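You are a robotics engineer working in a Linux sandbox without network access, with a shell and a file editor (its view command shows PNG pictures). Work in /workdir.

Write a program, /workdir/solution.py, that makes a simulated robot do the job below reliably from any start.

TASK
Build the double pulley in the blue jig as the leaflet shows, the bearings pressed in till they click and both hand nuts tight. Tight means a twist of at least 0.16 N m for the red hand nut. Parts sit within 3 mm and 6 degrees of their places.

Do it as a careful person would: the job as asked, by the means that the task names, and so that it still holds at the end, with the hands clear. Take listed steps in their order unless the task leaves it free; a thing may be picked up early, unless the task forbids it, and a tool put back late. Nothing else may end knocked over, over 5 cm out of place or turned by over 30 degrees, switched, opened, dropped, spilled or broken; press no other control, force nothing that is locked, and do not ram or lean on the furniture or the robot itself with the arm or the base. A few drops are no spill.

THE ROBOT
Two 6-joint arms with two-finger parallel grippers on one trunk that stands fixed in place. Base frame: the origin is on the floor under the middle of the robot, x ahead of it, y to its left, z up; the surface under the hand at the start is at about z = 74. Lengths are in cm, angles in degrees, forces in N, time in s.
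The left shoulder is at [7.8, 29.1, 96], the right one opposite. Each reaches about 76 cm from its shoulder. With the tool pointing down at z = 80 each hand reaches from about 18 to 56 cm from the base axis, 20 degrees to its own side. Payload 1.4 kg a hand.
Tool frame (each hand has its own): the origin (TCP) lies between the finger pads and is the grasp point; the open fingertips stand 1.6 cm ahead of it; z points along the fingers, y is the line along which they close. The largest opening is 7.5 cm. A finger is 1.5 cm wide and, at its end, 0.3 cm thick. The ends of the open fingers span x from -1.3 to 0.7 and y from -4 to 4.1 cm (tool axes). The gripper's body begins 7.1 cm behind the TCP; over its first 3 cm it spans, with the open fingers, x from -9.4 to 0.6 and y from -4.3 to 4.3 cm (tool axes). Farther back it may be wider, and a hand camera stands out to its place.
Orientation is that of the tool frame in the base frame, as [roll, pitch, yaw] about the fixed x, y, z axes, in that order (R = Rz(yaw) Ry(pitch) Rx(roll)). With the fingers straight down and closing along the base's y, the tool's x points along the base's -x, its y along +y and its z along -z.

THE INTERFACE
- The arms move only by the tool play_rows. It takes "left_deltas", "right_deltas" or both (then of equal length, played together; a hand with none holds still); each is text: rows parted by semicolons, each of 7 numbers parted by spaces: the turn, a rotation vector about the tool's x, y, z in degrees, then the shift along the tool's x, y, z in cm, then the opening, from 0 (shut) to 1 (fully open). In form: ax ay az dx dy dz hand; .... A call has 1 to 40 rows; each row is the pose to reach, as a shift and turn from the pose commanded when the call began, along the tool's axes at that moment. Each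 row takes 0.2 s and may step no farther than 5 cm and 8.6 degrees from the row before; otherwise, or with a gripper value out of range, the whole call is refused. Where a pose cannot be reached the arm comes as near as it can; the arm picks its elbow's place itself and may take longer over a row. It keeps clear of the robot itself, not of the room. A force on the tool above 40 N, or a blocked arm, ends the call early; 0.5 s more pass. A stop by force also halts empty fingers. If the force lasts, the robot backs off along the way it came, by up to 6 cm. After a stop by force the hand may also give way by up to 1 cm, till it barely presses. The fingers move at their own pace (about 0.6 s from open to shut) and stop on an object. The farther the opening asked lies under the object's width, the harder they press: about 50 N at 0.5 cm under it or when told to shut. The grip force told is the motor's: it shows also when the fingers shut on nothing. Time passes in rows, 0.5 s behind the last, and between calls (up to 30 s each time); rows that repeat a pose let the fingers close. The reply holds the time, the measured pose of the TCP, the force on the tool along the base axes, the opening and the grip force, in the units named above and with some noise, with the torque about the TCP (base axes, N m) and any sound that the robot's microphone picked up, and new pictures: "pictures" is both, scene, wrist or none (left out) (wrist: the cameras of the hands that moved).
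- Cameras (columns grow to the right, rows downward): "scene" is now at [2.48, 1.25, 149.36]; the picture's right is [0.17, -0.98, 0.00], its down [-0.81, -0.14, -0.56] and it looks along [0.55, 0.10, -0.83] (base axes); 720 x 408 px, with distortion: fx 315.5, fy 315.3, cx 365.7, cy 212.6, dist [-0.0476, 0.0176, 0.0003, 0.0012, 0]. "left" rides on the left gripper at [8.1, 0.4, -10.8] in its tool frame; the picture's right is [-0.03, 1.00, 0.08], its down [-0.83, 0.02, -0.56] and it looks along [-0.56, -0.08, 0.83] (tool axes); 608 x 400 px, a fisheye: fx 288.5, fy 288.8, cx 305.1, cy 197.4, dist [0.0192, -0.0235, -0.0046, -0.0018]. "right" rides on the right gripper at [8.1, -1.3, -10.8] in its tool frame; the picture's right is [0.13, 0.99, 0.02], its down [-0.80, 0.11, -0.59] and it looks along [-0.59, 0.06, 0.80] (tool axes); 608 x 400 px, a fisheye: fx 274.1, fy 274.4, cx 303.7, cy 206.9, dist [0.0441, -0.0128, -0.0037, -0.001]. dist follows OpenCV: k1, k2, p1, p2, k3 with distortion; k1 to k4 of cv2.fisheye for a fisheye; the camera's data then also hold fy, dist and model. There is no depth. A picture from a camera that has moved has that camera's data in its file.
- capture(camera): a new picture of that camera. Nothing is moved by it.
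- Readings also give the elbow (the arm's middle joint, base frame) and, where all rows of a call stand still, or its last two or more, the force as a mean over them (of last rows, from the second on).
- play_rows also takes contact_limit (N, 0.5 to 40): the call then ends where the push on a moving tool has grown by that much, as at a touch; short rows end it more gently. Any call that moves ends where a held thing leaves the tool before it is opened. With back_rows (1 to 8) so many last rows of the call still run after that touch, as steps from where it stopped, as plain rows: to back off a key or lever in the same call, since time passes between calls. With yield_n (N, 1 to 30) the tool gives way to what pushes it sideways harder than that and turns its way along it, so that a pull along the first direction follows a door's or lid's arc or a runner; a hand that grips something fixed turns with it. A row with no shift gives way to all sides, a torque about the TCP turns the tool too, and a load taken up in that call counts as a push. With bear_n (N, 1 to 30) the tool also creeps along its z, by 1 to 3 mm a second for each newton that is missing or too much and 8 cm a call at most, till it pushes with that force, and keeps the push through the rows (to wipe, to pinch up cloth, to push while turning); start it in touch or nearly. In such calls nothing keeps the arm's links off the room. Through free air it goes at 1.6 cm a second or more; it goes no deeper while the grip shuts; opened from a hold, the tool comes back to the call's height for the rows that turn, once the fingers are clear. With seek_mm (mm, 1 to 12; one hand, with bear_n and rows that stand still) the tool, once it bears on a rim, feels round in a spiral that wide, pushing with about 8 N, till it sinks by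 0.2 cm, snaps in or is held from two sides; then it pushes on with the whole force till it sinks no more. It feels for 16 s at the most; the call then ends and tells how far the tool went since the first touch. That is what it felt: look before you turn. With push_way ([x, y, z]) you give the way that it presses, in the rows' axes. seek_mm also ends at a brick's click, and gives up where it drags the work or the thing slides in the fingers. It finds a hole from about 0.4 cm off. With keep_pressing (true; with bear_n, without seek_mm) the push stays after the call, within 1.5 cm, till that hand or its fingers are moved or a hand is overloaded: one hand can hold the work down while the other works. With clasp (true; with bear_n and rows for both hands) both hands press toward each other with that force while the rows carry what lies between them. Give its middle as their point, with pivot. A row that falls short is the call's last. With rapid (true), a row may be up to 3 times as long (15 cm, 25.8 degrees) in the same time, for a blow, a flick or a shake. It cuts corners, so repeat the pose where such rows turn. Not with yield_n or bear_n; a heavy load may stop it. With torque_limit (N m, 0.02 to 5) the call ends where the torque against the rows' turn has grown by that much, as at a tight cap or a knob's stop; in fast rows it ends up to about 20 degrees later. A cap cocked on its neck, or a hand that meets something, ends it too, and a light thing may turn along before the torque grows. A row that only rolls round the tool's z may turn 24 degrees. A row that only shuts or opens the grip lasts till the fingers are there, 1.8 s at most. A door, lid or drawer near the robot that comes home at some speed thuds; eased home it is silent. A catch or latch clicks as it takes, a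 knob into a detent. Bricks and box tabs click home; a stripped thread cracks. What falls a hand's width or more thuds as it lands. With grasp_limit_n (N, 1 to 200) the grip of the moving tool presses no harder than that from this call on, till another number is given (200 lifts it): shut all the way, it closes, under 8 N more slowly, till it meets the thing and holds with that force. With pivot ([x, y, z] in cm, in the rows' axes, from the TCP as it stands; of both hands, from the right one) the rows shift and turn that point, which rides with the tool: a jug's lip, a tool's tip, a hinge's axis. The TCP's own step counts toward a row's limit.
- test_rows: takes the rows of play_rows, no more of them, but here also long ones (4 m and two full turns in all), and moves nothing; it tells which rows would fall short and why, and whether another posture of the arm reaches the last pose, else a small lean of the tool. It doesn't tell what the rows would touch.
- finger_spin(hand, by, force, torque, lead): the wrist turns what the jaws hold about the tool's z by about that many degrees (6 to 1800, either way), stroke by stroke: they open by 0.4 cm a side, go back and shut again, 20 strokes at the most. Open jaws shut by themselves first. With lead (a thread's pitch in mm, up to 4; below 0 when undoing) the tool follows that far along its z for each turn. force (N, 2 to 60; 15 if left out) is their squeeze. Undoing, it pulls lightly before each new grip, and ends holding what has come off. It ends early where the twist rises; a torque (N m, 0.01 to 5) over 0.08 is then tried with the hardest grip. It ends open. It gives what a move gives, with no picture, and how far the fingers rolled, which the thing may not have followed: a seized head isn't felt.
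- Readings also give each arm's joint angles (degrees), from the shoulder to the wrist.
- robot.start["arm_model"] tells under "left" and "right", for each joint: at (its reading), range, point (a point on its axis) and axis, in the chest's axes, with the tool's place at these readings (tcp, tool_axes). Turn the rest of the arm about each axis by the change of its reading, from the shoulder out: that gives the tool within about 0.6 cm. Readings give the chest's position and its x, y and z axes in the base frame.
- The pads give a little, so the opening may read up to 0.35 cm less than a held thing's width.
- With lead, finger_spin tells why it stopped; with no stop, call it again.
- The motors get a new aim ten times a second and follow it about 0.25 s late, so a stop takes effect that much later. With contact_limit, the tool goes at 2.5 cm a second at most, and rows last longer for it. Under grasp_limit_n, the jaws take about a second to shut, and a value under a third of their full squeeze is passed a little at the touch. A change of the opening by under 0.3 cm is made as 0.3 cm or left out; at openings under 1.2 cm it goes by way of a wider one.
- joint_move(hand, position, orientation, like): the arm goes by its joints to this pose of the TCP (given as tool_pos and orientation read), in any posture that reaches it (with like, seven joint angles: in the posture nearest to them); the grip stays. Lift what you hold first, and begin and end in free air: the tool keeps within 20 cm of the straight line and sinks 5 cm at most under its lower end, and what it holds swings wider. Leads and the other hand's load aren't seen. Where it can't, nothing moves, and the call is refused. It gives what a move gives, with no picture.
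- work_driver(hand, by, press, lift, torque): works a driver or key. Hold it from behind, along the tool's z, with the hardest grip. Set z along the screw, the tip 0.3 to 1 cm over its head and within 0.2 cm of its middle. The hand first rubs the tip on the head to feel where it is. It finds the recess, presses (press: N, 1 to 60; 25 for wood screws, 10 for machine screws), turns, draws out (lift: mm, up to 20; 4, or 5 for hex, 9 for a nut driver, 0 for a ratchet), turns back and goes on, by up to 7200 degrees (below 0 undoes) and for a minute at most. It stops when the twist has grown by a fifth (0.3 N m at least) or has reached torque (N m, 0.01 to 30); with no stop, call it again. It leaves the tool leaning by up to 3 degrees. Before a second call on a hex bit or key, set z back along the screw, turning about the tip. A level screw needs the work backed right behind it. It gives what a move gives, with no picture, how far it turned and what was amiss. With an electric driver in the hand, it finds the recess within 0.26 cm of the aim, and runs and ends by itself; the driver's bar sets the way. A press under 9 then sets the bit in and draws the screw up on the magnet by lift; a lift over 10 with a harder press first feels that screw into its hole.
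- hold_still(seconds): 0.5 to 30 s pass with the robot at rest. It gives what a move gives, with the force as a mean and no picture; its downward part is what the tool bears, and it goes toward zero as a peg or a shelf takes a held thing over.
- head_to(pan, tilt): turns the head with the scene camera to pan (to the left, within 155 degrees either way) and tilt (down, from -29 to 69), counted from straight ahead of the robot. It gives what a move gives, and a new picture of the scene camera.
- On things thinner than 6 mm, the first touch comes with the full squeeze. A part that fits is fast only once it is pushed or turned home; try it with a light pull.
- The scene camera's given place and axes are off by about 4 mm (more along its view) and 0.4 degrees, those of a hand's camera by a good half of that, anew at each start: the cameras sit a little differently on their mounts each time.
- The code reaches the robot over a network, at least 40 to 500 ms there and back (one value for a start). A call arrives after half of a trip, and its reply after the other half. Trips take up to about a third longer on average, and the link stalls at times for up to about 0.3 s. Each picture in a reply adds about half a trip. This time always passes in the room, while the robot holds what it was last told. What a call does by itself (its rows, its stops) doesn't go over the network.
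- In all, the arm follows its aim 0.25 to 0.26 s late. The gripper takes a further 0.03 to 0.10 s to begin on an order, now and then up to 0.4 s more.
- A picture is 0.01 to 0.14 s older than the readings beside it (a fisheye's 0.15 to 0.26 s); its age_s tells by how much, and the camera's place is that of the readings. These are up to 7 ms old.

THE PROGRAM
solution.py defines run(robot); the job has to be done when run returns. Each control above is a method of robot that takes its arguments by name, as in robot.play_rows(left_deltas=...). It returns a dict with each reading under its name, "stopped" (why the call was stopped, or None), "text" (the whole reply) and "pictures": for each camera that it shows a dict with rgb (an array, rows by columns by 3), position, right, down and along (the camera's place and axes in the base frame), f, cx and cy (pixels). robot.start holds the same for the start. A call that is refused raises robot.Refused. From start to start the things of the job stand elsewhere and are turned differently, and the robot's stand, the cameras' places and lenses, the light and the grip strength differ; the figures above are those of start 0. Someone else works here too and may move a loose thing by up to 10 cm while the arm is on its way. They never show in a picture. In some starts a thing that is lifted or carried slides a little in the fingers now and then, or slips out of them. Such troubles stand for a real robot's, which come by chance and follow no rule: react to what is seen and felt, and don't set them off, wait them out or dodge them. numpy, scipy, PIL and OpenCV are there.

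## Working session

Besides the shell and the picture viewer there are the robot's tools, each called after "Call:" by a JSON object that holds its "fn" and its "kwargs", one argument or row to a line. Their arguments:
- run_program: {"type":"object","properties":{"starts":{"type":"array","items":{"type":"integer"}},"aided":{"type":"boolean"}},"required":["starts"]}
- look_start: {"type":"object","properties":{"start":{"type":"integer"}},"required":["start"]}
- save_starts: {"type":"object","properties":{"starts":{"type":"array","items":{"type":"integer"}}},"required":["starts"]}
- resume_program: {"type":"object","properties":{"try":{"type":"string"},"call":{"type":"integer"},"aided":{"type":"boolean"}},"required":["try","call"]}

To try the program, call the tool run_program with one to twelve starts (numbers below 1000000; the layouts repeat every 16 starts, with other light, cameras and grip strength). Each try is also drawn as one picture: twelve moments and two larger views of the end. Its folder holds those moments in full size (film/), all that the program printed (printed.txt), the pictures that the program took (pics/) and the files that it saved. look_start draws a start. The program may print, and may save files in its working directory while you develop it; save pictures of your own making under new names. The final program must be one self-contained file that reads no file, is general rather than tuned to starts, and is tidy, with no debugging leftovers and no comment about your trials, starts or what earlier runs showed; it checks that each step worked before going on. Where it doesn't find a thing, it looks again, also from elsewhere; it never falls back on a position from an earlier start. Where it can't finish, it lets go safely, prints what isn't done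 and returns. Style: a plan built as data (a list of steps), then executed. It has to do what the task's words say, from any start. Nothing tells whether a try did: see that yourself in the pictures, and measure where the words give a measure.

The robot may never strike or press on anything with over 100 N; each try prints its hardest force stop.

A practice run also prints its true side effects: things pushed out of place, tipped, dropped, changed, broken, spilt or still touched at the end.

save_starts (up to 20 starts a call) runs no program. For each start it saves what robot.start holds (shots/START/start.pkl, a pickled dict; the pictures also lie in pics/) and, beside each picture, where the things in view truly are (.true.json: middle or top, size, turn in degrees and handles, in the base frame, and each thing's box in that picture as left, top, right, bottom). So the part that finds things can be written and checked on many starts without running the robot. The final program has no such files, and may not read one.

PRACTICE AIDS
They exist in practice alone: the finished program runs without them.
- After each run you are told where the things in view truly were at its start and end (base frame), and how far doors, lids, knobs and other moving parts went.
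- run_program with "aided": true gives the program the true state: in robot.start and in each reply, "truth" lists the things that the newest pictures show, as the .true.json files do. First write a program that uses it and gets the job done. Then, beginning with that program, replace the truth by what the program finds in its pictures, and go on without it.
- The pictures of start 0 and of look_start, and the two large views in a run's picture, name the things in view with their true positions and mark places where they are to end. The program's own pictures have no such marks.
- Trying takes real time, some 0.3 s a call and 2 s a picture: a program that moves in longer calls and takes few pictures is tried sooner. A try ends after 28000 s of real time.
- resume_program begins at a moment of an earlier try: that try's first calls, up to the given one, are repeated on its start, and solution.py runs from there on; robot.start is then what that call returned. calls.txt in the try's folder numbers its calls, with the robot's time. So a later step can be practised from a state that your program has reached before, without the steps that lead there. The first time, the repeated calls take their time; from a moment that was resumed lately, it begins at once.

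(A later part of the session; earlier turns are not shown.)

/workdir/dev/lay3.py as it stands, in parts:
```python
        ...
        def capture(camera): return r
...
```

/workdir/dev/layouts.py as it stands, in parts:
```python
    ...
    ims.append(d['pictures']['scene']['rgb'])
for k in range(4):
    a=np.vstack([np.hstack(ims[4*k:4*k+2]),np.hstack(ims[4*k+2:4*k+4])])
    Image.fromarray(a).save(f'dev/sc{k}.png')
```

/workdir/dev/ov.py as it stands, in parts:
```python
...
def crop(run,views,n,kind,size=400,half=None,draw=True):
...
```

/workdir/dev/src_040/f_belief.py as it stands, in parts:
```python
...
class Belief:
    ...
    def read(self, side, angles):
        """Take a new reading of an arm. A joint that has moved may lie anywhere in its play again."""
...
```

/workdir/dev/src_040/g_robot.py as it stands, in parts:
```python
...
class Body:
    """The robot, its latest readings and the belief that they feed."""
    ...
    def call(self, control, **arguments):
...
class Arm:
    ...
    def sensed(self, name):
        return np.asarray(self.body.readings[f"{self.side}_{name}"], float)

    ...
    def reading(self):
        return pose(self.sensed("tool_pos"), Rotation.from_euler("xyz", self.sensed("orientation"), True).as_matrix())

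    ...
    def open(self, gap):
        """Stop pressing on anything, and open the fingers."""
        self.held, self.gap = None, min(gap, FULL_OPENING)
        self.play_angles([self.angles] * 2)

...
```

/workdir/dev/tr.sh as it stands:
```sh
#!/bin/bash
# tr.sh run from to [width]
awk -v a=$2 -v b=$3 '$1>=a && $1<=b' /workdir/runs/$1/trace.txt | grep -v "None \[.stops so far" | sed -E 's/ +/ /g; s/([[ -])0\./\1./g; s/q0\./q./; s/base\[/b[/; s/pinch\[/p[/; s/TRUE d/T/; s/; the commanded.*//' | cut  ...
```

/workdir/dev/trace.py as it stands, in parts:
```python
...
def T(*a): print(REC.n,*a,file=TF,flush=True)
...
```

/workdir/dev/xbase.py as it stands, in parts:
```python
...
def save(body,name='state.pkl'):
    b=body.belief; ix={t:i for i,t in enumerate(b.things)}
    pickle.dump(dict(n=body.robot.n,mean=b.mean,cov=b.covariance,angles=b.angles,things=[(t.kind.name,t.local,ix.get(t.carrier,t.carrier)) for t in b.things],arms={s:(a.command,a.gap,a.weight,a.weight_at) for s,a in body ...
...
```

```bash
cd /workdir && cat src/j_workplace.py && sed -n 1,110p src/k_planner.py
```

```text
# --------------------------------------------------------------------------------------
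# The workplace: what lies where, and the looking around that keeps this up to date.
# --------------------------------------------------------------------------------------

PARTS = [PLATE, GUARD, COVER] + 2 * [BUSH, WHEEL, BEARING, SPACER, NUT]


class Workplace:
    def __init__(self, body):
        self.body, self.belief = body, body.belief
        self.jig, self.parts = self.belief.add(JIG), [self.belief.add(kind) for kind in PARTS]
        self.area = BEFORE_ROBOT  # the cells where parts may lie
        self.to_leaflet = None  # for each cell, how far it lies before the leaflet's foot
        self.rest = None  # the pose of the rest on which the drilled plate waits
        self.failed = []  # the tool poses with which the present step has been tried in vain
        self.handled = None  # the thing last reached for, until it is seen where it lies

    def loose(self, kind=None):
        return [thing for thing in self.parts if thing.carrier is None and kind in (None, thing.kind)]

    def at_hand(self, kind):
        return [thing for thing in self.loose(kind) if not thing.missing]

    def overview(self, pan):
        for arm in self.body.arms.values():
            arm.park()
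        self.body.call("head_to", pan=pan, tilt=58)
        return View(self.body, "scene")

    def outlook(self, side, bearing, radius):
        """A view from a hand's camera, from high up."""
        position = (SHOULDERS[side] + turn(Z, bearing) @ X * radius) * [1, 1, 0] + (self.belief.table + 22) * Z
        self.body.use(side).travel(pose(position, tool_axes(bearing, 15)), FULL_OPENING)
        return View(self.body, side)

    def survey(self):
        """Find the jig, the table's edges and the parts, and learn how each arm misreads itself."""
        for pan in (0, -25, 25):
            if self.jig.missing:
                self.chart_table(Chart(self.overview(pan), BEFORE_ROBOT))
        if self.jig.missing:
            raise Setback("the jig is nowhere to be seen")
        for side, shoulder in SHOULDERS.items():
            bearing = heading(self.belief.place(self.jig)[:3, 3] - shoulder)
            self.outlook(side, bearing, 30).align()
            view = self.outlook(side, bearing + shoulder[1], 34)
            view.track_all()
            self.review(view, afresh=(BEARING, SPACER))

    def chart_table(self, chart):
        chart.find(self.jig)
        if self.jig.missing:
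            return
        jig = self.belief.relative(self.jig, None).place
        along, behind, _ = np.moveaxis(apply(inverse(jig), GROUND) * np.sign(jig[0, 1]), -1, 0)
        chart.area = chart.table_top(fringe=0) & (np.hypot(along, behind) < 55) & (np.abs(GROUND[..., 1]) < 72)
        chart.find_missing()
        top = chart.table_top(fringe=5)
        leaflet = ~top & (behind > 8) & (np.abs(along) < 32)
        self.area, self.to_leaflet = top & (np.hypot(along, behind) < 62), depth_in(~leaflet) - depth_in(leaflet)

    def review(self, view, afresh=()):
        """Search a picture for the loose things that are not where they were, and for all of some kinds."""
        for thing in self.loose():
            if view.shows(thing) or view.misses(thing):
                thing.missing = thing.kind in afresh or not view.shows(thing)
        if any(thing.missing for thing in self.parts):
            Chart(view, self.area).find_missing()
        for cover in self.loose(COVER):
            place = None if cover.missing else self.belief.relative(cover, None).place
            if place is not None and cover is not self.handled and abs(place[2, 3] - COVER.raised) < 0.45:
                self.rest = place

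    def lookouts(self, near):
        """Views in which to search: first of the place where a thing was last, then of everywhere."""
        if near is not None:
            side = min(SHOULDERS, key=lambda side: np.linalg.norm(near - SHOULDERS[side]))
            offset = near - SHOULDERS[side]
            for back in (20, 12):
                yield self.outlook(side, heading(offset), max(np.hypot(*offset[:2]) - back, 22))
        yield self.overview(heading(self.belief.place(self.jig)[:3, 3]))
        for side, radius, bearing in itertools.product(SHOULDERS, (24, 40), (-50, -20, 10, 40)):
            yield self.outlook(side, bearing * np.sign(SHOULDERS[side][1]), radius)

    def account(self, bound_for=None):
        """Find out what became of the thing last handled. If it was over the pose it was bound for, it may lie there."""
        thing = self.handled
        if thing:
            near = None if thing.local is None else self.belief.place(thing)[:3, 3]
            was_over = near is not None and bound_for is not None and np.linalg.norm(near[:2] - bound_for[:2, 3]) < 3
            if not (was_over and self.examine(thing, bound_for)):
                self.hunt(thing, near)
        self.handled = None

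    def hunt(self, thing, near):
        """Find a thing again, wherever and however it lies."""
        thing.local, thing.missing, examined = None, True, []
        for index, view in enumerate(self.lookouts(near)):
            view.track_all()
            guesses = [pose(point - thing.kind.middle) for point in Chart(view, self.area).blobs(thing.kind)]
            self.review(view, afresh=(BEARING, SPACER) if index > 2 else ())
            if not thing.missing:
                guesses.insert(0, self.belief.place(thing))
            for guess in guesses:
                if all(np.linalg.norm((guess - other)[:3, 3]) > 2 for other in examined):
                    examined.append(guess)
                    if self.examine(thing, guess):
                        return
                thing.local, thing.missing = None, True
        raise Setback(f"no {thing.kind.name} is to be seen")

    def examine(self, thing, guess):
        """Look closely from several sides for a thing near a pose. Returns whether it is there, and takes in how it lies."""
        kind, belief, thing.local, thing.missing = thing.kind, self.belief, None, True
        side, tools = Planner(self).viewpoints(apply(guess, kind.middle), kind)
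        if not tools:
            return False
        arm, views = self.body.use(side), []
        for tool in tools:
            arm.travel(tool, FULL_OPENING)
            arm.glide(tool, stride=1.0)
            views.append(View(self.body, side))
            views[-1].track_all()
            views[-1].keep()
        quality, place = self.best_lie(thing, guess, [Chart(view, self.area) for view in views])
        place = inverse(belief.place(None)) @ place
        stands = tilt(place) < 12 and abs(place[2, 3]) < 0.4
        if quality < (0.4 if stands else 0.45):
            return False
        if stands:
            belief.lay(thing, pose(place[:3, 3] * [1, 1, 0], turn(Z, heading(place[:3, 0]))))
        else:
            belief.toss(thing, place, 8)
        views[-1].kept, thing.missing = None, False
        views[-1].track(thing)
        return True

    def best_lie(self, thing, guess, charts):
        """The pose near a guess, any way up, at which a thing shows best in several charts, and how well it does."""
        kind, scale = thing.kind, self.belief.scale
        places = lying_poses(kind, apply(guess, kind.middle), charts, scale)[:24]
        places += [shifted(guess, up * Z) for up in (self.belief.table - guess[2, 3], -0.5, 0, 0.7, 1.4, 2.1)]
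        for count in (8, 4, 1):
            trials = sorted((self.trial(thing, place, charts) for place in places), key=lambda trial: -trial[0])[:count]
            places = [place @ over for _, place in trials for over in (np.eye(4), pose(kind.height * scale * Z, turn(X, 180)))]
        return trials[0][0], min(places, key=tilt) if kind.reversible else places[0]

    def trial(self, thing, place, charts):
        """How well a thing shows in several charts once it is fitted near a pose, and its fitted pose."""
        with self.belief.supposing():
            self.belief.toss(thing, inverse(self.belief.place(None)) @ place, 22)
            for chart in charts:
                self.belief.unsettle(thing, spread(0.16, 0.1, 3.5 / thing.kind.reach, 3.5 / thing.kind.reach))
                chart.view.track(thing)
            place, sightings = self.belief.place(thing), [chart.view.seen[thing] for chart in charts if chart.view.seen[thing]]
            matched = sum(seen.quality * seen.count * ramp(seen.surprise, 11, 4) for seen in sightings)
            edges = matched / (sum(seen.count for seen in sightings) + 40)
            colour = np.mean([chart.agreement(thing) for chart in charts])
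            sunk = self.belief.table - apply(place, thing.kind.rims * self.belief.scale)[:, 2].min()
            return edges * ramp(colour, -0.3, 0.55) * ramp(sunk, 1.0, 0.3), place

    def strays(self):
        """The loose things that lie askew, or on the jig."""
        def astray(place):
            on_jig = (np.abs(apply(inverse(self.belief.place(self.jig)), place[:3, 3])[:2]) < JIG.outline.max(axis=0)).all()
            return tilt(place) > 8 or on_jig
        return [thing for thing in self.at_hand(None) if astray(self.belief.place(thing))]

    def supply(self, kind):
        """The loose things of a kind whose place is known; if there is none, one is searched for."""
        if not self.at_hand(kind):
            self.handled = self.loose(kind)[0]
            self.account()
        return self.at_hand(kind)


# --------------------------------------------------------------------------------------
# Choosing an arm and a hold. Every choice has a cost, and the cheapest is taken.
# --------------------------------------------------------------------------------------

UNFIT = 60.0  # from this cost on, a choice is not to be tried
CAMERA = np.array([8.4, 0, -11.4])
PITCHES = np.arange(0, 51, 5)
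LOW_PITCHES = (-30, 48)  # between these the hand clears the table while its fingertips touch it


@dataclass(eq=False)
class Grip:
    """A way to take a part: with the fingertips so far above its foot, at a spot of this width."""
    low: float
    width: float
    gap: float
    yaws: tuple = (0,)
    rolls: tuple = (0,)
    along: float = 0.0
    steepest: float = 50.0  # at a greater pitch the camera sees the part's seat too flat
    skews: tuple = (0,)  # turns by which the fingers may come askew; shutting them turns the part straight
    leeway: float = 0.35  # how far from the width the shut fingers may stop

    def hold(self, scale, yaw, pitch, roll=0.0):
        """The tool's pose in the part's frame."""
        axes = turn(Z, yaw) @ turn(X, roll) @ tool_axes(0, pitch)
        height = self.low * scale - ((FINGERTIPS - PINCH) @ axes[2]).min() - self.width / 2 * abs(axes[2, 1])
        return pose([self.along * scale, 0, height] - axes @ PINCH, axes)


GRIPS = {
    PLATE: [Grip(2.6, 0.9, 4.0, yaws=tuple(range(0, 360, 15)), along=STUD, steepest=30)],
    GUARD: [Grip(2.7, 1.35, 3.5, yaws=(90,)), Grip(2.7, 4.15, 6.0),
            Grip(2.2, 1.35, 5.5, yaws=(90,), skews=(-30, -20, 20, 30))],
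    BUSH: [Grip(1.15, 1.62, 3.5)],
    WHEEL: [Grip(0.4, 6.9, FULL_OPENING)],
    BEARING: [Grip(0.3, 2.45, 4.0)],
    SPACER: [Grip(0.3, 1.78, 3.5)],
    COVER: [Grip(-0.05, 4.32, 5.7, rolls=(-4, 0, 4)),
            Grip(-0.05, 4.32, 7.0, rolls=(-4, 0, 4), skews=(-28, -20, -10, 10, 20, 28))],
    NUT: [Grip(1.13, 3.9, 6.0, steepest=28), Grip(1.13, 3.9, 6.0, yaws=(180,), along=0.9, steepest=0)],
}


def hand_spheres(gap):
    """Spheres that fill the fingers, the gripper, the wrist and the camera, as rows of centre and radius."""
    rows = [[*CAMERA, 2.3], [-4.4, 0, -16.6, 4.5], [-4.4, 0, -24, 5]]
    rows += [[x, 3.0 * side, -9.8, 3.0] for x in (-6.5, -2.3) for side in BOTH]
    for z, count in ((1.45, 2), (0.8, 3), (0, 3), (-1, 4), (-2, 4), (-3.2, 4), (-5, 5)):
        radius = np.interp(z, FINGER_FRONT[4:, 1], FINGER_FRONT[4:, 0]) / 2
        front = np.interp(z, FINGER_PAD[3:, 1], FINGER_PAD[3:, 0])
        rows += [[x, side * (gap / 2 + radius), z, radius]
                 for x in np.linspace(front + radius, FINGER_PAD[0, 0] - radius, count) for side in BOTH]
    return np.array(rows)


@dataclass
class Block:
    """An obstacle: a box around a pose, with its upright edges rounded."""
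    place: np.ndarray
    half: np.ndarray
    corner: float = 0.0

    def distance(self, points):
        beyond = np.abs(apply(inverse(self.place), points)) - self.half + [self.corner, self.corner, 0]
        aside = np.linalg.norm(np.maximum(beyond[..., :2], 0), axis=-1) + np.minimum(beyond[..., :2].max(axis=-1), 0)
        both = np.stack([aside - self.corner, beyond[..., 2]])
        return np.linalg.norm(np.maximum(both, 0), axis=0) + np.minimum(both.max(axis=0), 0)


ROBOT_SHELF = Block(pose([0, 0, 85]), np.array([18, 42, 15]))


@dataclass
class Carry:
    """How to bring a thing to a pose with one hand."""
    cost: float
    thing: Thing
    side: str = None
    grip: Grip = None
    hold: np.ndarray = None
    goal: np.ndarray = None


class Planner:
    """Rates tool poses in the workplace as it is now, or with the finished pulley in the jig."""

    def __init__(self, workplace, finished=False):
        self.workplace, self.belief, self.rated = workplace, workplace.belief, {}
        self.blocks, scale = [ROBOT_SHELF], self.belief.scale
        for thing in self.belief.known():
            for prism in thing.kind.prisms if thing.carrier not in SHOULDERS else []:
                half = np.r_[np.ptp(prism.loops[0], axis=0), prism.high - prism.low] / 2 * scale
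                corner = half[:2].min() * (len(prism.loops[0]) > 16)
                self.blocks.append(Block(self.belief.place(thing) @ pose(prism.centre * scale), half, corner))
        if workplace.rest is not None:
            self.blocks.append(Block(self.belief.place(None) @ workplace.rest @ pose(-0.9 * Z), np.array([5.5, 4, 0.4]), 3))
        if finished:
            self.blocks.append(Block(self.belief.place(workplace.jig) @ pose(4.7 * Z), np.array([8.1, 3.5, 4.7]), 3.5))

    def awkwardness(self, side, tools):
        """The cost of the arm's posture at tool poses: near its joints' ends, or stretched."""
        angles = self.belief.angles_for(side, tools)
        margin = joint_margin(angles)
        return (np.maximum(14 - margin, 0) ** 2 / 25 + np.maximum(58 - angles[:, 2], 0) ** 2 / 120
                + np.maximum(38 - angles[:, 2], 0) ** 2 / 4 + (angles[:, 5] / 90) ** 2 + UNFIT * (margin < 1.5))

    def crowding(self, tools, gap):
        """The cost of what the hand comes near at tool poses."""
        spheres = hand_spheres(gap)
```

```bash
cd /workdir && grep -n "STEP\|SETBACK" runs/040_start216/trace.txt | head -30; a=$(grep "STEP put the first bush" runs/040_start216/trace.txt | cut -d' ' -f1); b=$(grep "SETBACK" runs/040_start216/trace.txt | head -1 | cut -d' ' -f1); dev/tr.sh 040_start216 $a $b 130 | head -90
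```

```text
1:0 STEP find the jig and the parts cpu 0 scale 0.960
6:14 STEP bring out the parts that lie behind the jig cpu 13 scale 0.914
17:36 STEP lay the studded plate in the jig cpu 17 scale 0.916
31:60 STEP stand the guard on its pins cpu 23 scale 0.920
43:82 STEP put the first bush on cpu 29 scale 0.921
57:106 STEP put the second bush on cpu 35 scale 0.921
71:132 STEP put the first wheel on cpu 39 scale 0.922
102:181 SETBACK the wheel does not go on
107:187 SETBACK the left arm was stopped: stopped in row 9 (left hand): the force on the tool passed its limit at 40 N (the readings are from after the stop); the commanded pose is now the measured one
128:238 SETBACK the wheel does not lie on its seat
173:349 SETBACK the wheel does not lie on its seat
217:453 SETBACK the wheel does not lie on its seat
247:525 SETBACK the wheel does not lie on its seat
279:605 SETBACK the wheel does not lie on its seat
280:605 STEP take the hands away cpu 275 scale 0.925
82 confirm l guar2 q.83/1.1/139 b[-.06 -.05 .38] y0.1 t0.7 p[-.04 .12 9.99] op3.49 F2 
82 STEP put the first bush on cpu 29 scale .921
82 take bush4 left cost .0 pitch 15 roll 0 at [32.52 15.86] q [-28 21 133 9 2 2] to [51.59 9.05] [-25 59 57 59 -15 -84]
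84 take l bush4 q.73/1.6/111 b[10.30 20.97 -1.95] y-87.4 t0.3 p[-.02 -.14 12.17] op3.49 F1 !dril3:0.31/2
84 missing ['dril3']
86 close_in l bush4 q.70/2.0/166 b[10.29 21.02 -1.95] y-87.9 t0.3 p[-.23 -.10 3.35] op3.49 F-2 
88 close_in l bush4 q.69/0.5/176 b[10.29 21.02 -1.95] y-88.1 t0.3 p[-.27 .02 1.73] op3.49 F-1 
90 close_in l bush4 q.68/1.3/179 b[10.30 21.01 -1.95] y-87.5 t0.3 p[.01 -.01 1.85] op3.49 F0 
92 grasp l bush4 q.70/1.2/127 b[10.30 21.03 -1.94] y-88.0 t0.6 p[-.04 .00 1.79] op1.43 F0 
94 take l bush4 q.73/1.7/130 b[10.25 20.89 1.36] y-87.8 t1.2 p[.00 -.02 1.81] op1.43 F-1 
97 fit l bush4 q.70/1.2/129 b[4.18 -.00 10.57] y-80.2 t0.6 p[-.06 -.00 1.79] op1.43 F-2 
99 enter l bush4 q.67/2.8/131 b[4.81 .11 6.95] y-79.8 t1.0 p[.03 -.03 1.83] op1.43 F-1 
101 enter l bush4 q.65/2.2/129 b[4.66 .04 5.36] y-80.1 t0.6 p[-.01 -.01 1.80] op1.43 F-0 
103 slide_do l bush4 q.52/1.7/108 b[4.63 .13 .52] y-79.6 t0.2 p[-.01 .02 1.81] op1.43 F-1 
106 confirm l bush4 q.71/0.8/108 b[4.60 .00 .38] y-80.2 t0.8 p[-.11 .16 9.95] op3.53 F1 
106 STEP put the second bush on cpu 35 scale .921
106 take bush9 left cost .9 pitch 25 roll 0 at [36.32 -13.89] q [-55 55 72 25 3 3] to [50.82 .66] [-36 62 53 51 -22 -64]
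108 take l bush9 q.73/1.6/116 b[-21.89 15.20 -1.98] y-88.5 t0.3 p[-.19 .34 12.13] op3.53 F0 
110 close_in l bush9 q.67/1.6/170 b[-21.90 15.19 -1.97] y-88.8 t0.3 p[-.08 -.18 3.54] op3.53 F-1 
112 close_in l bush9 q.68/1.9/181 b[-21.89 15.18 -1.97] y-87.8 t0.3 p[-.06 -.10 1.68] op3.53 F-2 
114 close_in l bush9 q.70/1.0/180 b[-21.88 15.19 -1.96] y-88.3 t0.3 p[-.03 -.06 1.75] op3.53 F-1 
116 close_in l bush9 q.71/1.3/180 b[-21.87 15.19 -1.96] y-87.7 t0.3 p[-.06 -.12 1.75] op3.53 F0 
118 grasp l bush9 q.68/1.3/139 b[-21.94 15.16 -1.96] y-87.8 t0.3 p[-.06 -.01 1.92] op1.53 F-0 
120 take l bush9 q.74/1.3/138 b[-21.82 15.20 .92] y-87.9 t0.4 p[-.06 .01 1.91] op1.53 F-1 
123 fit l bush9 q.66/2.3/140 b[-4.95 .12 10.74] y-80.1 t1.5 p[-.01 .00 1.94] op1.53 F-1 
125 enter l bush9 q.70/2.1/149 b[-4.55 -.02 7.06] y-80.0 t0.3 p[-.07 -.03 1.96] op1.53 F-1 
127 enter l bush9 q.71/1.4/141 b[-4.59 -.07 5.71] y-80.1 t0.3 p[-.08 -.01 1.95] op1.53 F-1 
129 slide_do l bush9 q.58/1.8/93 b[-4.59 .05 .41] y-79.0 t1.1 p[-.04 -.03 1.96] op1.53 F-1 
132 confirm l bush9 q.66/1.0/115 b[-4.62 .08 .43] y-78.7 t0.3 p[-.05 -.09 9.96] op3.53 F1 
132 STEP put the first wheel on cpu 39 scale .922
132 take whee5 left cost .4 pitch 15 roll 0 at [45.86 42.50] q [ 18 41 100 22 2 5] to [51.75 9.06] [ -25 65 46 75 -12 -130]
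134 take l whee5 q.74/2.6/231 b[40.20 7.93 -1.89] y-91.1 t0.3 p[-.07 -.36 12.11] op7.50 F-0 
136 close_in l whee5 q.77/1.3/319 b[40.21 7.93 -1.89] y-91.0 t0.3 p[-.12 .29 3.57] op7.50 F-2 
138 close_in l whee5 q.80/1.1/346 b[40.20 7.95 -1.89] y-90.9 t0.3 p[-.23 -.04 1.05] op7.50 F-0 
140 close_in l whee5 q.78/2.8/349 b[40.16 8.04 -1.89] y-90.6 t0.3 p[.11 .11 1.10] op7.50 F-0 
142 grasp l whee5 q.73/1.3/326 b[40.17 7.95 -1.87] y-90.4 t0.2 p[-.17 -.02 1.06] op6.38 F-0 
144 take l whee5 q.75/0.7/322 b[40.16 7.88 1.35] y-90.4 t0.2 p[-.18 -.01 1.05] op6.38 F-1 
147 fit l whee5 q.65/1.3/320 b[4.86 -.40 10.63] y-159.4 t0.8 p[-.17 .00 1.04] op6.38 F-0 
149 enter l whee5 q.65/0.9/319 b[4.56 .18 6.80] y-159.9 t0.4 p[-.16 .01 1.06] op6.38 F-0 
151 enter l whee5 q.61/0.8/324 b[4.66 .08 5.24] y-159.7 t0.3 p[-.17 -.00 1.06] op6.38 F-1 
153 enter l whee5 q.59/1.1/311 b[4.59 .06 3.06] y-160.4 t0.2 p[-.19 .01 1.07] op6.38 F0 
155 enter l whee5 q.55/2.3/304 b[4.48 .11 2.40] y-159.9 t1.2 p[-.22 -.00 1.09] op6.38 F2 
155 rub
157 enter l whee5 q.56/1.7/300 b[4.57 .05 2.37] y-160.3 t0.4 p[-.26 .00 1.10] op6.38 F3 
159 enter l whee5 q.60/2.4/321 b[4.72 .13 3.07] y-159.8 t0.4 p[-.29 .03 1.09] op6.38 F-1 
161 enter l whee5 q.57/2.2/300 b[4.60 -.01 2.32] y-160.3 t0.5 p[-.35 .03 1.06] op6.38 F3 
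161 rub
163 enter l whee5 q.56/1.7/300 b[4.57 -.02 2.32] y-159.9 t0.1 p[-.32 .03 1.09] op6.38 F2 
165 enter l whee5 q.54/1.3/306 b[4.61 .13 2.70] y-160.2 t0.4 p[-.33 .03 1.09] op6.38 F-0 
167 enter l whee5 q.53/3.5/309 b[4.61 -.04 2.34] y-160.1 t0.2 p[-.34 .07 1.12] op6.38 F2 
167 rub
169 enter l whee5 q.56/1.8/306 b[4.63 .02 2.29] y-160.0 t0.4 p[-.34 .05 1.12] op6.38 F3 
171 enter l whee5 q.53/0.6/317 b[4.67 .07 2.78] y-160.0 t0.1 p[-.35 .05 1.12] op6.38 F-2 
173 enter l whee5 q.54/0.8/308 b[4.61 -.05 2.28] y-160.1 t0.3 p[-.35 .05 1.14] op6.38 F0 
173 rub
175 enter l whee5 q.53/1.3/302 b[4.58 -.01 2.25] y-159.8 t0.3 p[-.34 .02 1.13] op6.38 F4 
177 enter l whee5 q.56/2.7/319 b[4.71 .02 2.97] y-160.0 t1.3 p[-.34 .06 1.11] op6.38 F-1 
179 enter l whee5 q.54/3.0/305 b[4.57 -.04 2.22] y-159.7 t0.8 p[-.30 .02 1.13] op6.38 F2 
179 rub
181 enter l whee5 q.54/0.6/301 b[4.61 .09 2.25] y-160.3 t0.3 p[-.28 .02 1.12] op6.38 F2 
181 SETBACK the wheel does not go on
181 resting [35.49 12.49 73.63] t1 pitch 14 [-31 29 123 12 0 -3]
```

```bash
cd /workdir && cat > dev/rubs.py <<'E'
import sys,glob,re,collections
rows=collections.defaultdict(list)
for g in sys.argv[1:]:
  for f in sorted(glob.glob(f'/workdir/runs/{g}/trace.txt')):
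    step=None; c=collections.Counter(); 
    for l in open(f):
        if ' STEP ' in l: step=re.sub(r' cpu.*','',l.split('STEP ')[1]).strip(); c[step]+=0
        elif l.strip().endswith('rub'): c[step]+=1
    for s,n in c.items(): rows[s].append(n)
for s,v in rows.items():
    if sum(v): print(f'{s[:34]:34s}',''.join(str(min(n,9)) for n in v))
E
python3 dev/rubs.py '038_*' '040_*'
```

```text
lay the studded plate in the jig   010100000000010011000000
stand the guard on its pins        100100000000000000000000
put the first bush on              100000010000000000000000
put the second bush on             000000010002000000000000
put the first wheel on             100000000000000150000000
put the second wheel on            20031000010000000000000
put the first bearing on           10000001001000000001010
put the second bearing on          01010100000000100000000
put the first spacer on            00000000000000000000300
put the second spacer on           00201000100000000100000
lay the drilled plate on           20012000000001000100010
put the first hand nut on          01000000501000000000010
put the second hand nut on         90012001000110000001000
```

```bash
cd /workdir && sed -n 150,162p runs/040_start216/calls.txt | cut -c1-150; cat dev/build.sh; cat > dev/p_jam.py <<'E'

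def run(robot):
    body=Body(robot); arm=body.arms['left']
    def show(tag):
        r=robot.capture(camera='left')
        print(tag, arm.sensed('tool_pos'), arm.sensed('wrist_force'), [(u['name'][:12],u['centre'],u.get('tilt'),u.get('turn')) for u in r.get('truth',[]) if u['name'] in('black pulley wheel','brass bush','studded side plate') and abs(u['centre'][0]-51)<4 and abs(u['centre'][1]-5)<8])
    show('start')
    # the aim is not the reading after a resume: take a null step to learn nothing, go by relative rows
    def rows(steps):
        R=arm.reading[:3,:3]
        text='; '.join(' '.join(f'{v:.4f}' for v in [0,0,0,*(R.T@np.array(s)),arm.gap/7.5]) for s in steps)
        body.call('play_rows',left_deltas=text)
    arm.gap=0
    for k in range(5):
        rows([[0,0,-0.2*i] for i in range(1,6)]+[[0,0,-1.0]]*3)
        show(f'down {k+1}')
E
dev/build.sh dev/p_jam.py
```

```text
150 312.4 s play_rows
151 312.5 s capture
152 315.3 s play_rows
153 315.4 s capture
154 319.5 s play_rows
155 319.6 s capture
156 327.4 s play_rows
157 327.6 s capture
158 330.0 s play_rows
159 330.2 s capture
160 334.2 s play_rows
161 334.3 s capture
162 342.1 s play_rows
#!/bin/bash
# build.sh [final]
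cd /workdir; cat src/[a-z]_*.py > solution.py; [ "$1" = final ] || cat dev/trace.py >> solution.py; [ -f "$1" ] && cat $1 >> solution.py; python -m py_compile solution.py && wc -l solution.py
2317 solution.py
```

Call:
{"fn": "resume_program", "kwargs": {
  "try": "040_start216",
  "call": 157,
  "aided": true
}}

```text
start 216: the program ran to its end; ended at 340 s after 11 calls; force stops 0; side effects: pb wheel0 is still touched; picture: runs/041_start216/film.png
truly, at the start (base frame, cm): studded side plate middle [66.8, 33.8, 77.0], turned -128.0 degrees; orange cable guard middle [30.2, -15.1, 75.9], turned -159.0 degrees; drilled side plate middle [60.1, -16.7, 75.4], turned 82.0 degrees; brass bush middle [33.4, 15.8, 75.0], turned -142.0 degrees; black pulley wheel middle [46.8, 42.7, 75.0], turned 137.0 degrees; white spacer middle [35.1, 37.6, 74.5], turned -62.0 degrees; brass bush middle [37.2, -14.2, 75.0], turned 122.0 degrees; black pulley wheel middle [36.6, -21.2, 75.0], turned 63.0 degrees; white spacer middle [58.5, 8.2, 74.5], turned 152.0 degrees; ball bearing middle [35.5, 28.4, 74.5], turned 117.0 degrees; red hand nut middle [37.0, 3.3, 75.1], turned 159.0 degrees; ball bearing middle [45.5, 15.9, 74.5], turned 85.0 degrees; red hand nut middle [34.2, -4.9, 75.1], turned 68.0 degrees; plate rest middle [59.9, -17.2, 74.6], turned -73.0 degrees
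truly, at the end (base frame, cm): studded side plate middle [52.1, 5.3, 78.8], turned -93.0 degrees; orange cable guard middle [52.1, 5.3, 78.1], turned -93.0 degrees; drilled side plate middle [60.1, -16.7, 75.4], turned 82.0 degrees; black pulley wheel middle [52.3, 9.6, 78.9], turned 67.0 degrees; brass bush middle [51.8, 1.1, 77.2], turned 131.0 degrees; black pulley wheel middle [36.6, -21.2, 75.0], turned 63.0 degrees; white spacer middle [40.7, -2.3, 74.5], turned 104.0 degrees; ball bearing middle [35.5, 28.4, 74.5], turned 117.0 degrees; red hand nut middle [37.0, 3.3, 75.1], turned 159.0 degrees; ball bearing middle [45.5, 15.9, 74.5], turned 85.0 degrees; red hand nut middle [34.2, -4.9, 75.1], turned 68.0 degrees; leaflet middle [76.2, 3.2, 87.5], turned -92.0 degrees; plate rest middle [59.9, -17.2, 74.6], turned -73.0 degrees
start [51.76 9.71 80.32] [0.90 0.20 2.60] [('studded side', [52.0, 5.3, 78.8], 0, None), ('brass bush', [52.3, 9.6, 77.2], 0, None), ('black pulley', [52.1, 9.7, 79.1], 1, None), ('brass bush', [51.7, 1.1, 77.2], 0, None)]
down 1 [51.81 9.69 80.24] [0.30 0.00 4.60] [('studded side', [52.0, 5.3, 78.8], 0, None), ('brass bush', [52.3, 9.5, 77.2], 0, None), ('black pulley', [52.1, 9.7, 79.0], 1, None), ('brass bush', [51.7, 1.1, 77.2], 0, None)]
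down 2 [51.80 9.67 80.15] [1.00 -1.00 8.00] [('studded side', [52.0, 5.3, 78.8], 0, None), ('brass bush', [52.3, 9.5, 77.2], 0, None), ('black pulley', [52.2, 9.7, 79.0], 1, None), ('brass bush', [51.8, 1.1, 77.2], 0, None)]
down 3 [51.83 9.61 80.06] [0.20 -0.70 9.70] [('studded side', [52.0, 5.3, 78.8], 0, None), ('brass bush', [52.3, 9.5, 77.2], 0, None), ('black pulley', [52.2, 9.7, 79.0], 2, None), ('brass bush', [51.8, 1.1, 77.2], 0, None)]
down 4 [51.86 9.62 79.95] [-3.00 0.40 11.50] [('studded side', [52.1, 5.3, 78.8], 0, None), ('brass bush', [52.4, 9.5, 77.2], 0, None), ('black pulley', [52.2, 9.6, 79.0], 2, None), ('brass bush', [51.8, 1.1, 77.2], 0, None)]
down 5 [51.86 9.58 79.84] [-3.40 1.80 16.50] [('studded side', [52.1, 5.3, 78.8], 0, None), ('brass bush', [52.4, 9.5, 77.2], 0, None), ('black pulley', [52.3, 9.6, 78.9], 2, None), ('brass bush', [51.8, 1.1, 77.2], 0, None)]
```

```bash
cd /workdir && cat > dev/p_jam.py <<'E'

def run(robot):
    body=Body(robot); arm=body.arms['left']
    def show(tag):
        r=robot.capture(camera='left')
        print(tag, arm.sensed('tool_pos'), arm.sensed('wrist_force'), [(u['name'][:5],u['centre'],u.get('tilt'),[v for k,v in u.items() if k.startswith(('turn','yaw'))]) for u in r.get('truth',[]) if u['name'] in('black pulley wheel','brass bush') and abs(u['centre'][0]-51)<4 and abs(u['centre'][1]-9)<4])
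    show('start')
    def rows(steps):
        R=arm.reading[:3,:3]
        text='; '.join(' '.join(f'{v:.4f}' for v in [*(R.T@np.array([0,0,s[3] if len(s)>3 else 0])),*(R.T@np.array(s[:3])),arm.gap/7.5]) for s in steps)
        body.call('play_rows',left_deltas=text,pivot=[-0.1,0,1.0])
    arm.gap=0
    for k in range(6):
        rows([[0,0,0.15*i] for i in range(1,6)]+[[0,0,0.75]]*2)
        show(f'up {k+1}')
E
dev/build.sh dev/p_jam.py
```

```text
2316 solution.py
```

Call:
{"fn": "resume_program", "kwargs": {
  "try": "040_start216",
  "call": 157,
  "aided": true
}}

```text
start 216: the program ran to its end; ended at 341 s after 13 calls; force stops 0; side effects: pb wheel0 is still touched; picture: runs/042_start216/film.png
truly, at the start (base frame, cm): studded side plate middle [66.8, 33.8, 77.0], turned -128.0 degrees; orange cable guard middle [30.2, -15.1, 75.9], turned -159.0 degrees; drilled side plate middle [60.1, -16.7, 75.4], turned 82.0 degrees; brass bush middle [33.4, 15.8, 75.0], turned -142.0 degrees; black pulley wheel middle [46.8, 42.7, 75.0], turned 137.0 degrees; white spacer middle [35.1, 37.6, 74.5], turned -62.0 degrees; brass bush middle [37.2, -14.2, 75.0], turned 122.0 degrees; black pulley wheel middle [36.6, -21.2, 75.0], turned 63.0 degrees; white spacer middle [58.5, 8.2, 74.5], turned 152.0 degrees; ball bearing middle [35.5, 28.4, 74.5], turned 117.0 degrees; red hand nut middle [37.0, 3.3, 75.1], turned 159.0 degrees; ball bearing middle [45.5, 15.9, 74.5], turned 85.0 degrees; red hand nut middle [34.2, -4.9, 75.1], turned 68.0 degrees; plate rest middle [59.9, -17.2, 74.6], turned -73.0 degrees
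truly, at the end (base frame, cm): studded side plate middle [52.0, 5.4, 78.8], turned -93.0 degrees; orange cable guard middle [52.1, 5.3, 78.1], turned -93.0 degrees; drilled side plate middle [60.1, -16.7, 75.4], turned 82.0 degrees; black pulley wheel middle [52.0, 9.8, 82.0], turned 67.0 degrees; brass bush middle [51.7, 1.1, 77.2], turned 131.0 degrees; black pulley wheel middle [36.6, -21.2, 75.0], turned 63.0 degrees; white spacer middle [40.7, -2.3, 74.5], turned 104.0 degrees; ball bearing middle [35.5, 28.4, 74.5], turned 117.0 degrees; red hand nut middle [37.0, 3.3, 75.1], turned 159.0 degrees; ball bearing middle [45.5, 15.9, 74.5], turned 85.0 degrees; red hand nut middle [34.2, -4.9, 75.1], turned 68.0 degrees; leaflet middle [76.2, 3.2, 87.5], turned -92.0 degrees; plate rest middle [59.9, -17.2, 74.6], turned -73.0 degrees
start [51.77 9.70 80.32] [0.90 -0.20 2.20] [('black', [52.1, 9.7, 79.1], 1, [67.0])]
up 1 [51.76 9.72 80.36] [0.00 -0.20 -0.40] [('black', [52.1, 9.7, 79.1], 1, [67.0])]
up 2 [51.63 9.74 80.75] [-1.50 1.40 -1.00] [('black', [52.0, 9.8, 79.4], 0, [67.0])]
up 3 [51.64 9.74 81.13] [1.10 -0.90 -2.10] [('black', [52.0, 9.8, 79.8], 0, [67.0])]
up 4 [51.62 9.74 81.82] [-0.20 -0.60 -2.50] [('black', [52.0, 9.8, 80.5], 0, [67.0])]
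up 5 [51.62 9.73 82.59] [1.60 -1.00 -0.50] [('black', [52.0, 9.8, 81.2], 0, [67.0])]
up 6 [51.63 9.80 83.39] [0.20 -0.50 -1.60] [('black', [52.0, 9.8, 82.0], 0, [67.0])]
```

```bash
cd /workdir && ls runs/042_start216 runs/042_start216/film runs/042_start216/pics | head -50; python3 -c "
from PIL import Image
import glob
fs=sorted(glob.glob('runs/042_start216/pics/*left.png'))
ims=[Image.open(f).crop((180,130,440,330)).resize((520,400)) for f in (fs[1],fs[-1])]
W=Image.new('RGB',(1040,400))
for i,m in enumerate(ims): W.paste(m,(520*i,0))
W.save('dev/v0.png')"
```

```text
runs/042_start216:
calls.txt
film
film.png
pics
printed.txt
solution.py

runs/042_start216/film:
00_327s.png
01_327s.png
02_327s.png
03_327s.png
04_327s.png
05_327s.png
06_341s.png
07_341s.png
08_341s.png
09_341s.png
10_341s.png
11_341s.png

runs/042_start216/pics:
191_left.json
191_left.png
192_left.json
192_left.png
194_left.json
194_left.png
196_left.json
196_left.png
198_left.json
198_left.png
200_left.json
200_left.png
202_left.json
202_left.png
204_left.json
204_left.png
```

View /workdir/runs/042_start216/film.png

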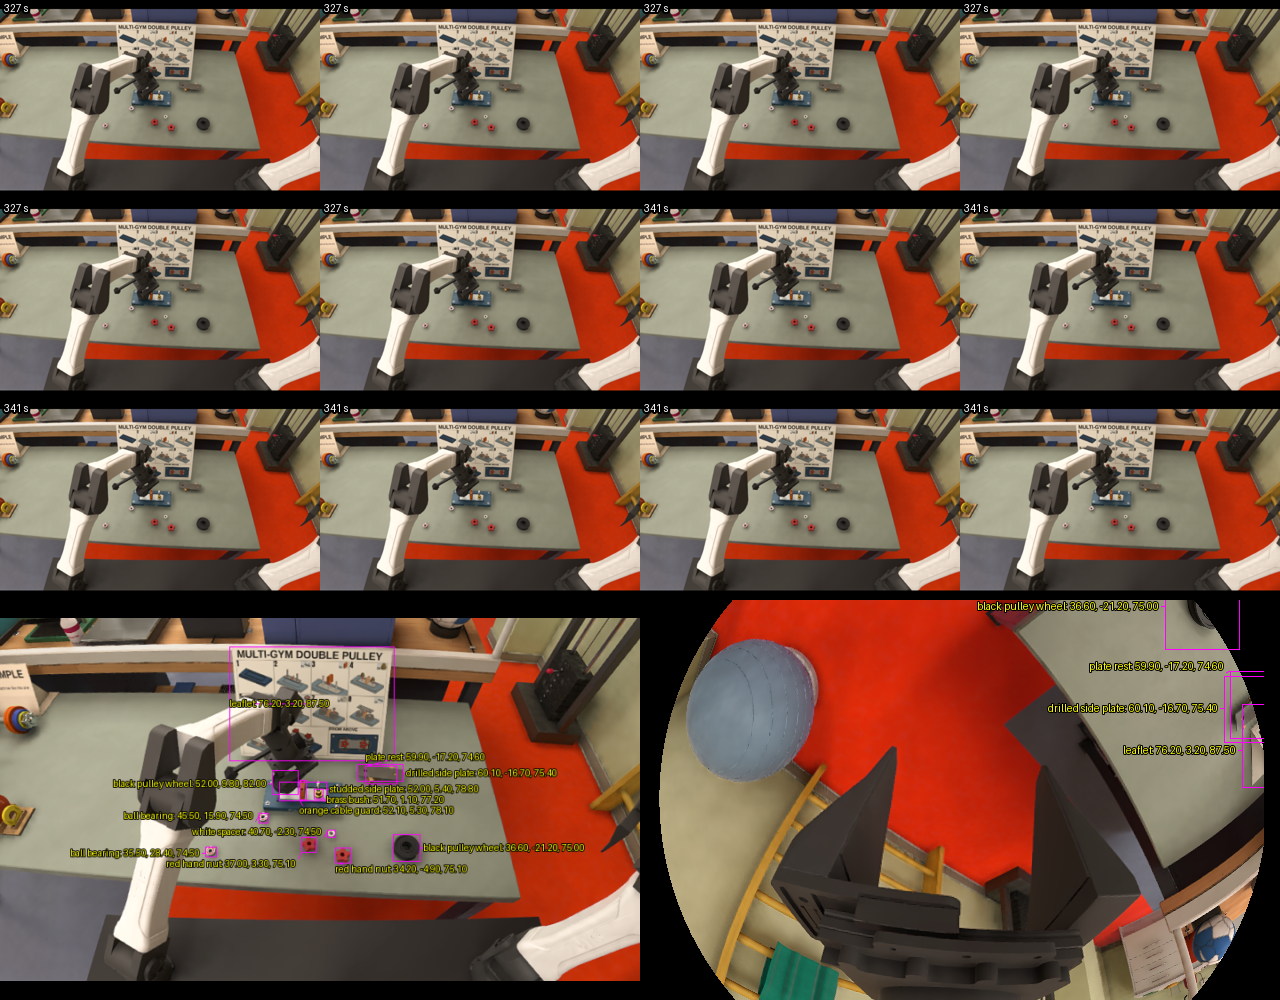

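View /workdir/dev/v0.png

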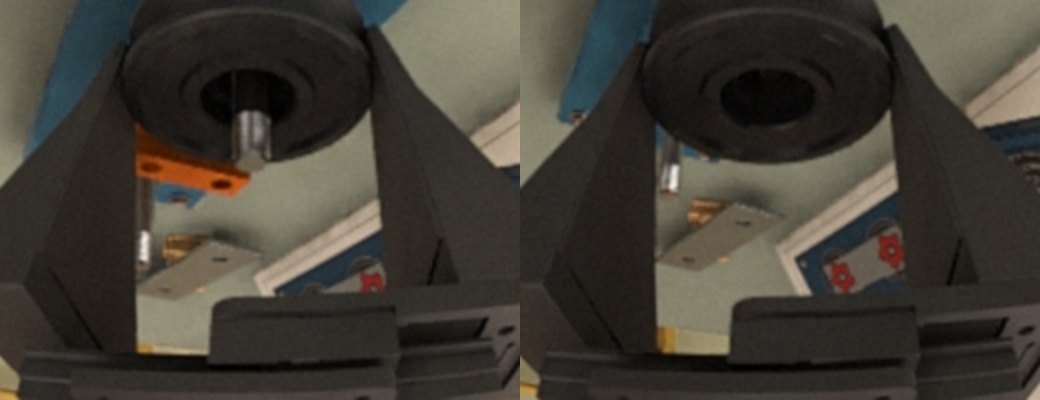

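```bash
cd /workdir && python3 - <<'E'
s=open('dev/p_jam.py').read()
s=s[:s.index("    for k in range(6)")]
s=s.replace("r=robot.capture(camera='left')","r=robot.capture(camera='scene')")
s+='''    for k in range(4):
        rows([[0,0,0,2*i] for i in range(1,6)]+[[0,0,0,10]]*2)
        show(f'turn {k+1}')
    arm.gap=7.5
    rows([[0,0,0]]*6); show('open')
'''
open('dev/p_jam.py','w').write(s)
E
dev/build.sh dev/p_jam.py
```

```text
2318 solution.py
```

Call:
{"fn": "resume_program", "kwargs": {
  "try": "040_start216",
  "call": 157,
  "aided": true
}}

```text
start 216: the program ran to its end; ended at 339 s after 11 calls; force stops 0; side effects: pb guard is still touched; picture: runs/043_start216/film.png
truly, at the start (base frame, cm): studded side plate middle [66.8, 33.8, 77.0], turned -128.0 degrees; orange cable guard middle [30.2, -15.1, 75.9], turned -159.0 degrees; drilled side plate middle [60.1, -16.7, 75.4], turned 82.0 degrees; brass bush middle [33.4, 15.8, 75.0], turned -142.0 degrees; black pulley wheel middle [46.8, 42.7, 75.0], turned 137.0 degrees; white spacer middle [35.1, 37.6, 74.5], turned -62.0 degrees; brass bush middle [37.2, -14.2, 75.0], turned 122.0 degrees; black pulley wheel middle [36.6, -21.2, 75.0], turned 63.0 degrees; white spacer middle [58.5, 8.2, 74.5], turned 152.0 degrees; ball bearing middle [35.5, 28.4, 74.5], turned 117.0 degrees; red hand nut middle [37.0, 3.3, 75.1], turned 159.0 degrees; ball bearing middle [45.5, 15.9, 74.5], turned 85.0 degrees; red hand nut middle [34.2, -4.9, 75.1], turned 68.0 degrees; plate rest middle [59.9, -17.2, 74.6], turned -73.0 degrees
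truly, at the end (base frame, cm): studded side plate middle [52.0, 5.2, 78.8], turned -93.0 degrees; orange cable guard middle [52.1, 5.1, 78.2], turned -93.0 degrees; drilled side plate middle [60.1, -16.7, 75.4], turned 82.0 degrees; black pulley wheel middle [52.3, 9.6, 78.0], turned 101.0 degrees; brass bush middle [51.7, 1.0, 77.2], turned 131.0 degrees; black pulley wheel middle [36.6, -21.2, 75.0], turned 63.0 degrees; white spacer middle [40.7, -2.3, 74.5], turned 104.0 degrees; ball bearing middle [35.5, 28.4, 74.5], turned 117.0 degrees; red hand nut middle [37.0, 3.3, 75.1], turned 159.0 degrees; ball bearing middle [45.5, 15.9, 74.5], turned 85.0 degrees; red hand nut middle [34.2, -4.9, 75.1], turned 68.0 degrees; leaflet middle [76.2, 3.2, 87.5], turned -92.0 degrees; plate rest middle [59.9, -17.2, 74.6], turned -73.0 degrees
start [51.77 9.70 80.32] [0.90 -0.20 2.20] [('black', [52.1, 9.7, 79.1], 1, [67.0])]
turn 1 [51.60 9.54 80.31] [2.30 -0.70 2.70] [('black', [52.0, 9.6, 79.1], 1, [77.0])]
turn 2 [51.54 9.43 80.31] [-0.80 1.30 1.40] [('black', [52.0, 9.6, 79.1], 1, [87.0])]
turn 3 [51.48 9.34 80.30] [0.30 0.50 1.60] [('black', [52.0, 9.6, 79.0], 2, [97.0])]
turn 4 [51.54 9.36 80.29] [-3.10 2.00 0.70] [('black', [52.0, 9.6, 79.0], 2, [107.0])]
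open [51.56 9.63 80.30] [-0.10 -0.50 0.50] [('black', [52.3, 9.6, 78.0], 0, [101.0])]
```

```bash
cd /workdir && python3 - <<'E'
s=open('dev/p_jam.py').read()
s=s[:s.index("    for k in range(4)")]
s+='''    arm.gap=7.5
    rows([[0,0,0]]*6); show('open')
    rows([[0,0,0]]*10); show('open')
'''
open('dev/p_jam.py','w').write(s)
E
dev/build.sh dev/p_jam.py
```

```text
2316 solution.py
```

Call:
{"fn": "resume_program", "kwargs": {
  "try": "040_start216",
  "call": 157,
  "aided": true
}}

```text
start 216: the program ran to its end; ended at 333 s after 5 calls; force stops 0; side effects: none; picture: runs/044_start216/film.png
truly, at the start (base frame, cm): studded side plate middle [66.8, 33.8, 77.0], turned -128.0 degrees; orange cable guard middle [30.2, -15.1, 75.9], turned -159.0 degrees; drilled side plate middle [60.1, -16.7, 75.4], turned 82.0 degrees; brass bush middle [33.4, 15.8, 75.0], turned -142.0 degrees; black pulley wheel middle [46.8, 42.7, 75.0], turned 137.0 degrees; white spacer middle [35.1, 37.6, 74.5], turned -62.0 degrees; brass bush middle [37.2, -14.2, 75.0], turned 122.0 degrees; black pulley wheel middle [36.6, -21.2, 75.0], turned 63.0 degrees; white spacer middle [58.5, 8.2, 74.5], turned 152.0 degrees; ball bearing middle [35.5, 28.4, 74.5], turned 117.0 degrees; red hand nut middle [37.0, 3.3, 75.1], turned 159.0 degrees; ball bearing middle [45.5, 15.9, 74.5], turned 85.0 degrees; red hand nut middle [34.2, -4.9, 75.1], turned 68.0 degrees; plate rest middle [59.9, -17.2, 74.6], turned -73.0 degrees
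truly, at the end (base frame, cm): studded side plate middle [52.0, 5.3, 78.8], turned -93.0 degrees; orange cable guard middle [52.1, 5.3, 78.1], turned -93.0 degrees; drilled side plate middle [60.1, -16.7, 75.4], turned 82.0 degrees; black pulley wheel middle [52.2, 9.6, 78.0], turned 69.0 degrees; brass bush middle [51.7, 1.1, 77.2], turned 131.0 degrees; black pulley wheel middle [36.6, -21.2, 75.0], turned 63.0 degrees; white spacer middle [40.7, -2.3, 74.5], turned 104.0 degrees; ball bearing middle [35.5, 28.4, 74.5], turned 117.0 degrees; red hand nut middle [37.0, 3.3, 75.1], turned 159.0 degrees; ball bearing middle [45.5, 15.9, 74.5], turned 85.0 degrees; red hand nut middle [34.2, -4.9, 75.1], turned 68.0 degrees; leaflet middle [76.2, 3.2, 87.5], turned -92.0 degrees; plate rest middle [59.9, -17.2, 74.6], turned -73.0 degrees
start [51.77 9.70 80.32] [0.90 -0.20 2.20] [('black', [52.1, 9.7, 79.1], 1, [67.0])]
open [51.74 9.71 80.27] [0.10 -0.10 0.50] [('black', [52.2, 9.6, 78.0], 0, [69.0])]
open [51.74 9.71 80.27] [-0.90 0.60 0.00] [('black', [52.2, 9.6, 78.0], 0, [69.0])]
```

Call:
{"fn": "resume_program", "kwargs": {
  "try": "040_start216",
  "call": 181,
  "aided": true
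}}

```text
start 216: the program ran to its end; ended at 391 s after 5 calls; force stops 0; side effects: none; picture: runs/045_start216/film.png
truly, at the start (base frame, cm): studded side plate middle [66.8, 33.8, 77.0], turned -128.0 degrees; orange cable guard middle [30.2, -15.1, 75.9], turned -159.0 degrees; drilled side plate middle [60.1, -16.7, 75.4], turned 82.0 degrees; brass bush middle [33.4, 15.8, 75.0], turned -142.0 degrees; black pulley wheel middle [46.8, 42.7, 75.0], turned 137.0 degrees; white spacer middle [35.1, 37.6, 74.5], turned -62.0 degrees; brass bush middle [37.2, -14.2, 75.0], turned 122.0 degrees; black pulley wheel middle [36.6, -21.2, 75.0], turned 63.0 degrees; white spacer middle [58.5, 8.2, 74.5], turned 152.0 degrees; ball bearing middle [35.5, 28.4, 74.5], turned 117.0 degrees; red hand nut middle [37.0, 3.3, 75.1], turned 159.0 degrees; ball bearing middle [45.5, 15.9, 74.5], turned 85.0 degrees; red hand nut middle [34.2, -4.9, 75.1], turned 68.0 degrees; plate rest middle [59.9, -17.2, 74.6], turned -73.0 degrees
truly, at the end (base frame, cm): studded side plate middle [52.0, 5.3, 78.8], turned -93.0 degrees; orange cable guard middle [52.1, 5.3, 78.1], turned -93.0 degrees; drilled side plate middle [60.1, -16.7, 75.4], turned 82.0 degrees; black pulley wheel middle [52.3, 9.5, 78.0], turned 69.0 degrees; brass bush middle [51.7, 1.1, 77.2], turned 131.0 degrees; black pulley wheel middle [36.6, -21.2, 75.0], turned 63.0 degrees; white spacer middle [40.7, -2.3, 74.5], turned 104.0 degrees; ball bearing middle [35.5, 28.4, 74.5], turned 117.0 degrees; red hand nut middle [37.0, 3.3, 75.1], turned 159.0 degrees; ball bearing middle [45.5, 15.9, 74.5], turned 85.0 degrees; red hand nut middle [34.2, -4.9, 75.1], turned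 68.0 degrees; leaflet middle [76.2, 3.2, 87.5], turned -92.0 degrees; plate rest middle [59.9, -17.2, 74.6], turned -73.0 degrees
start [51.75 9.66 80.23] [-1.60 1.00 2.60] [('black', [52.1, 9.7, 79.0], 1, [68.0])]
open [51.72 9.66 80.21] [0.80 0.00 1.20] [('black', [52.3, 9.5, 78.0], 0, [69.0])]
open [51.72 9.66 80.21] [-0.10 -0.40 1.60] [('black', [52.3, 9.5, 78.0], 0, [69.0])]
```

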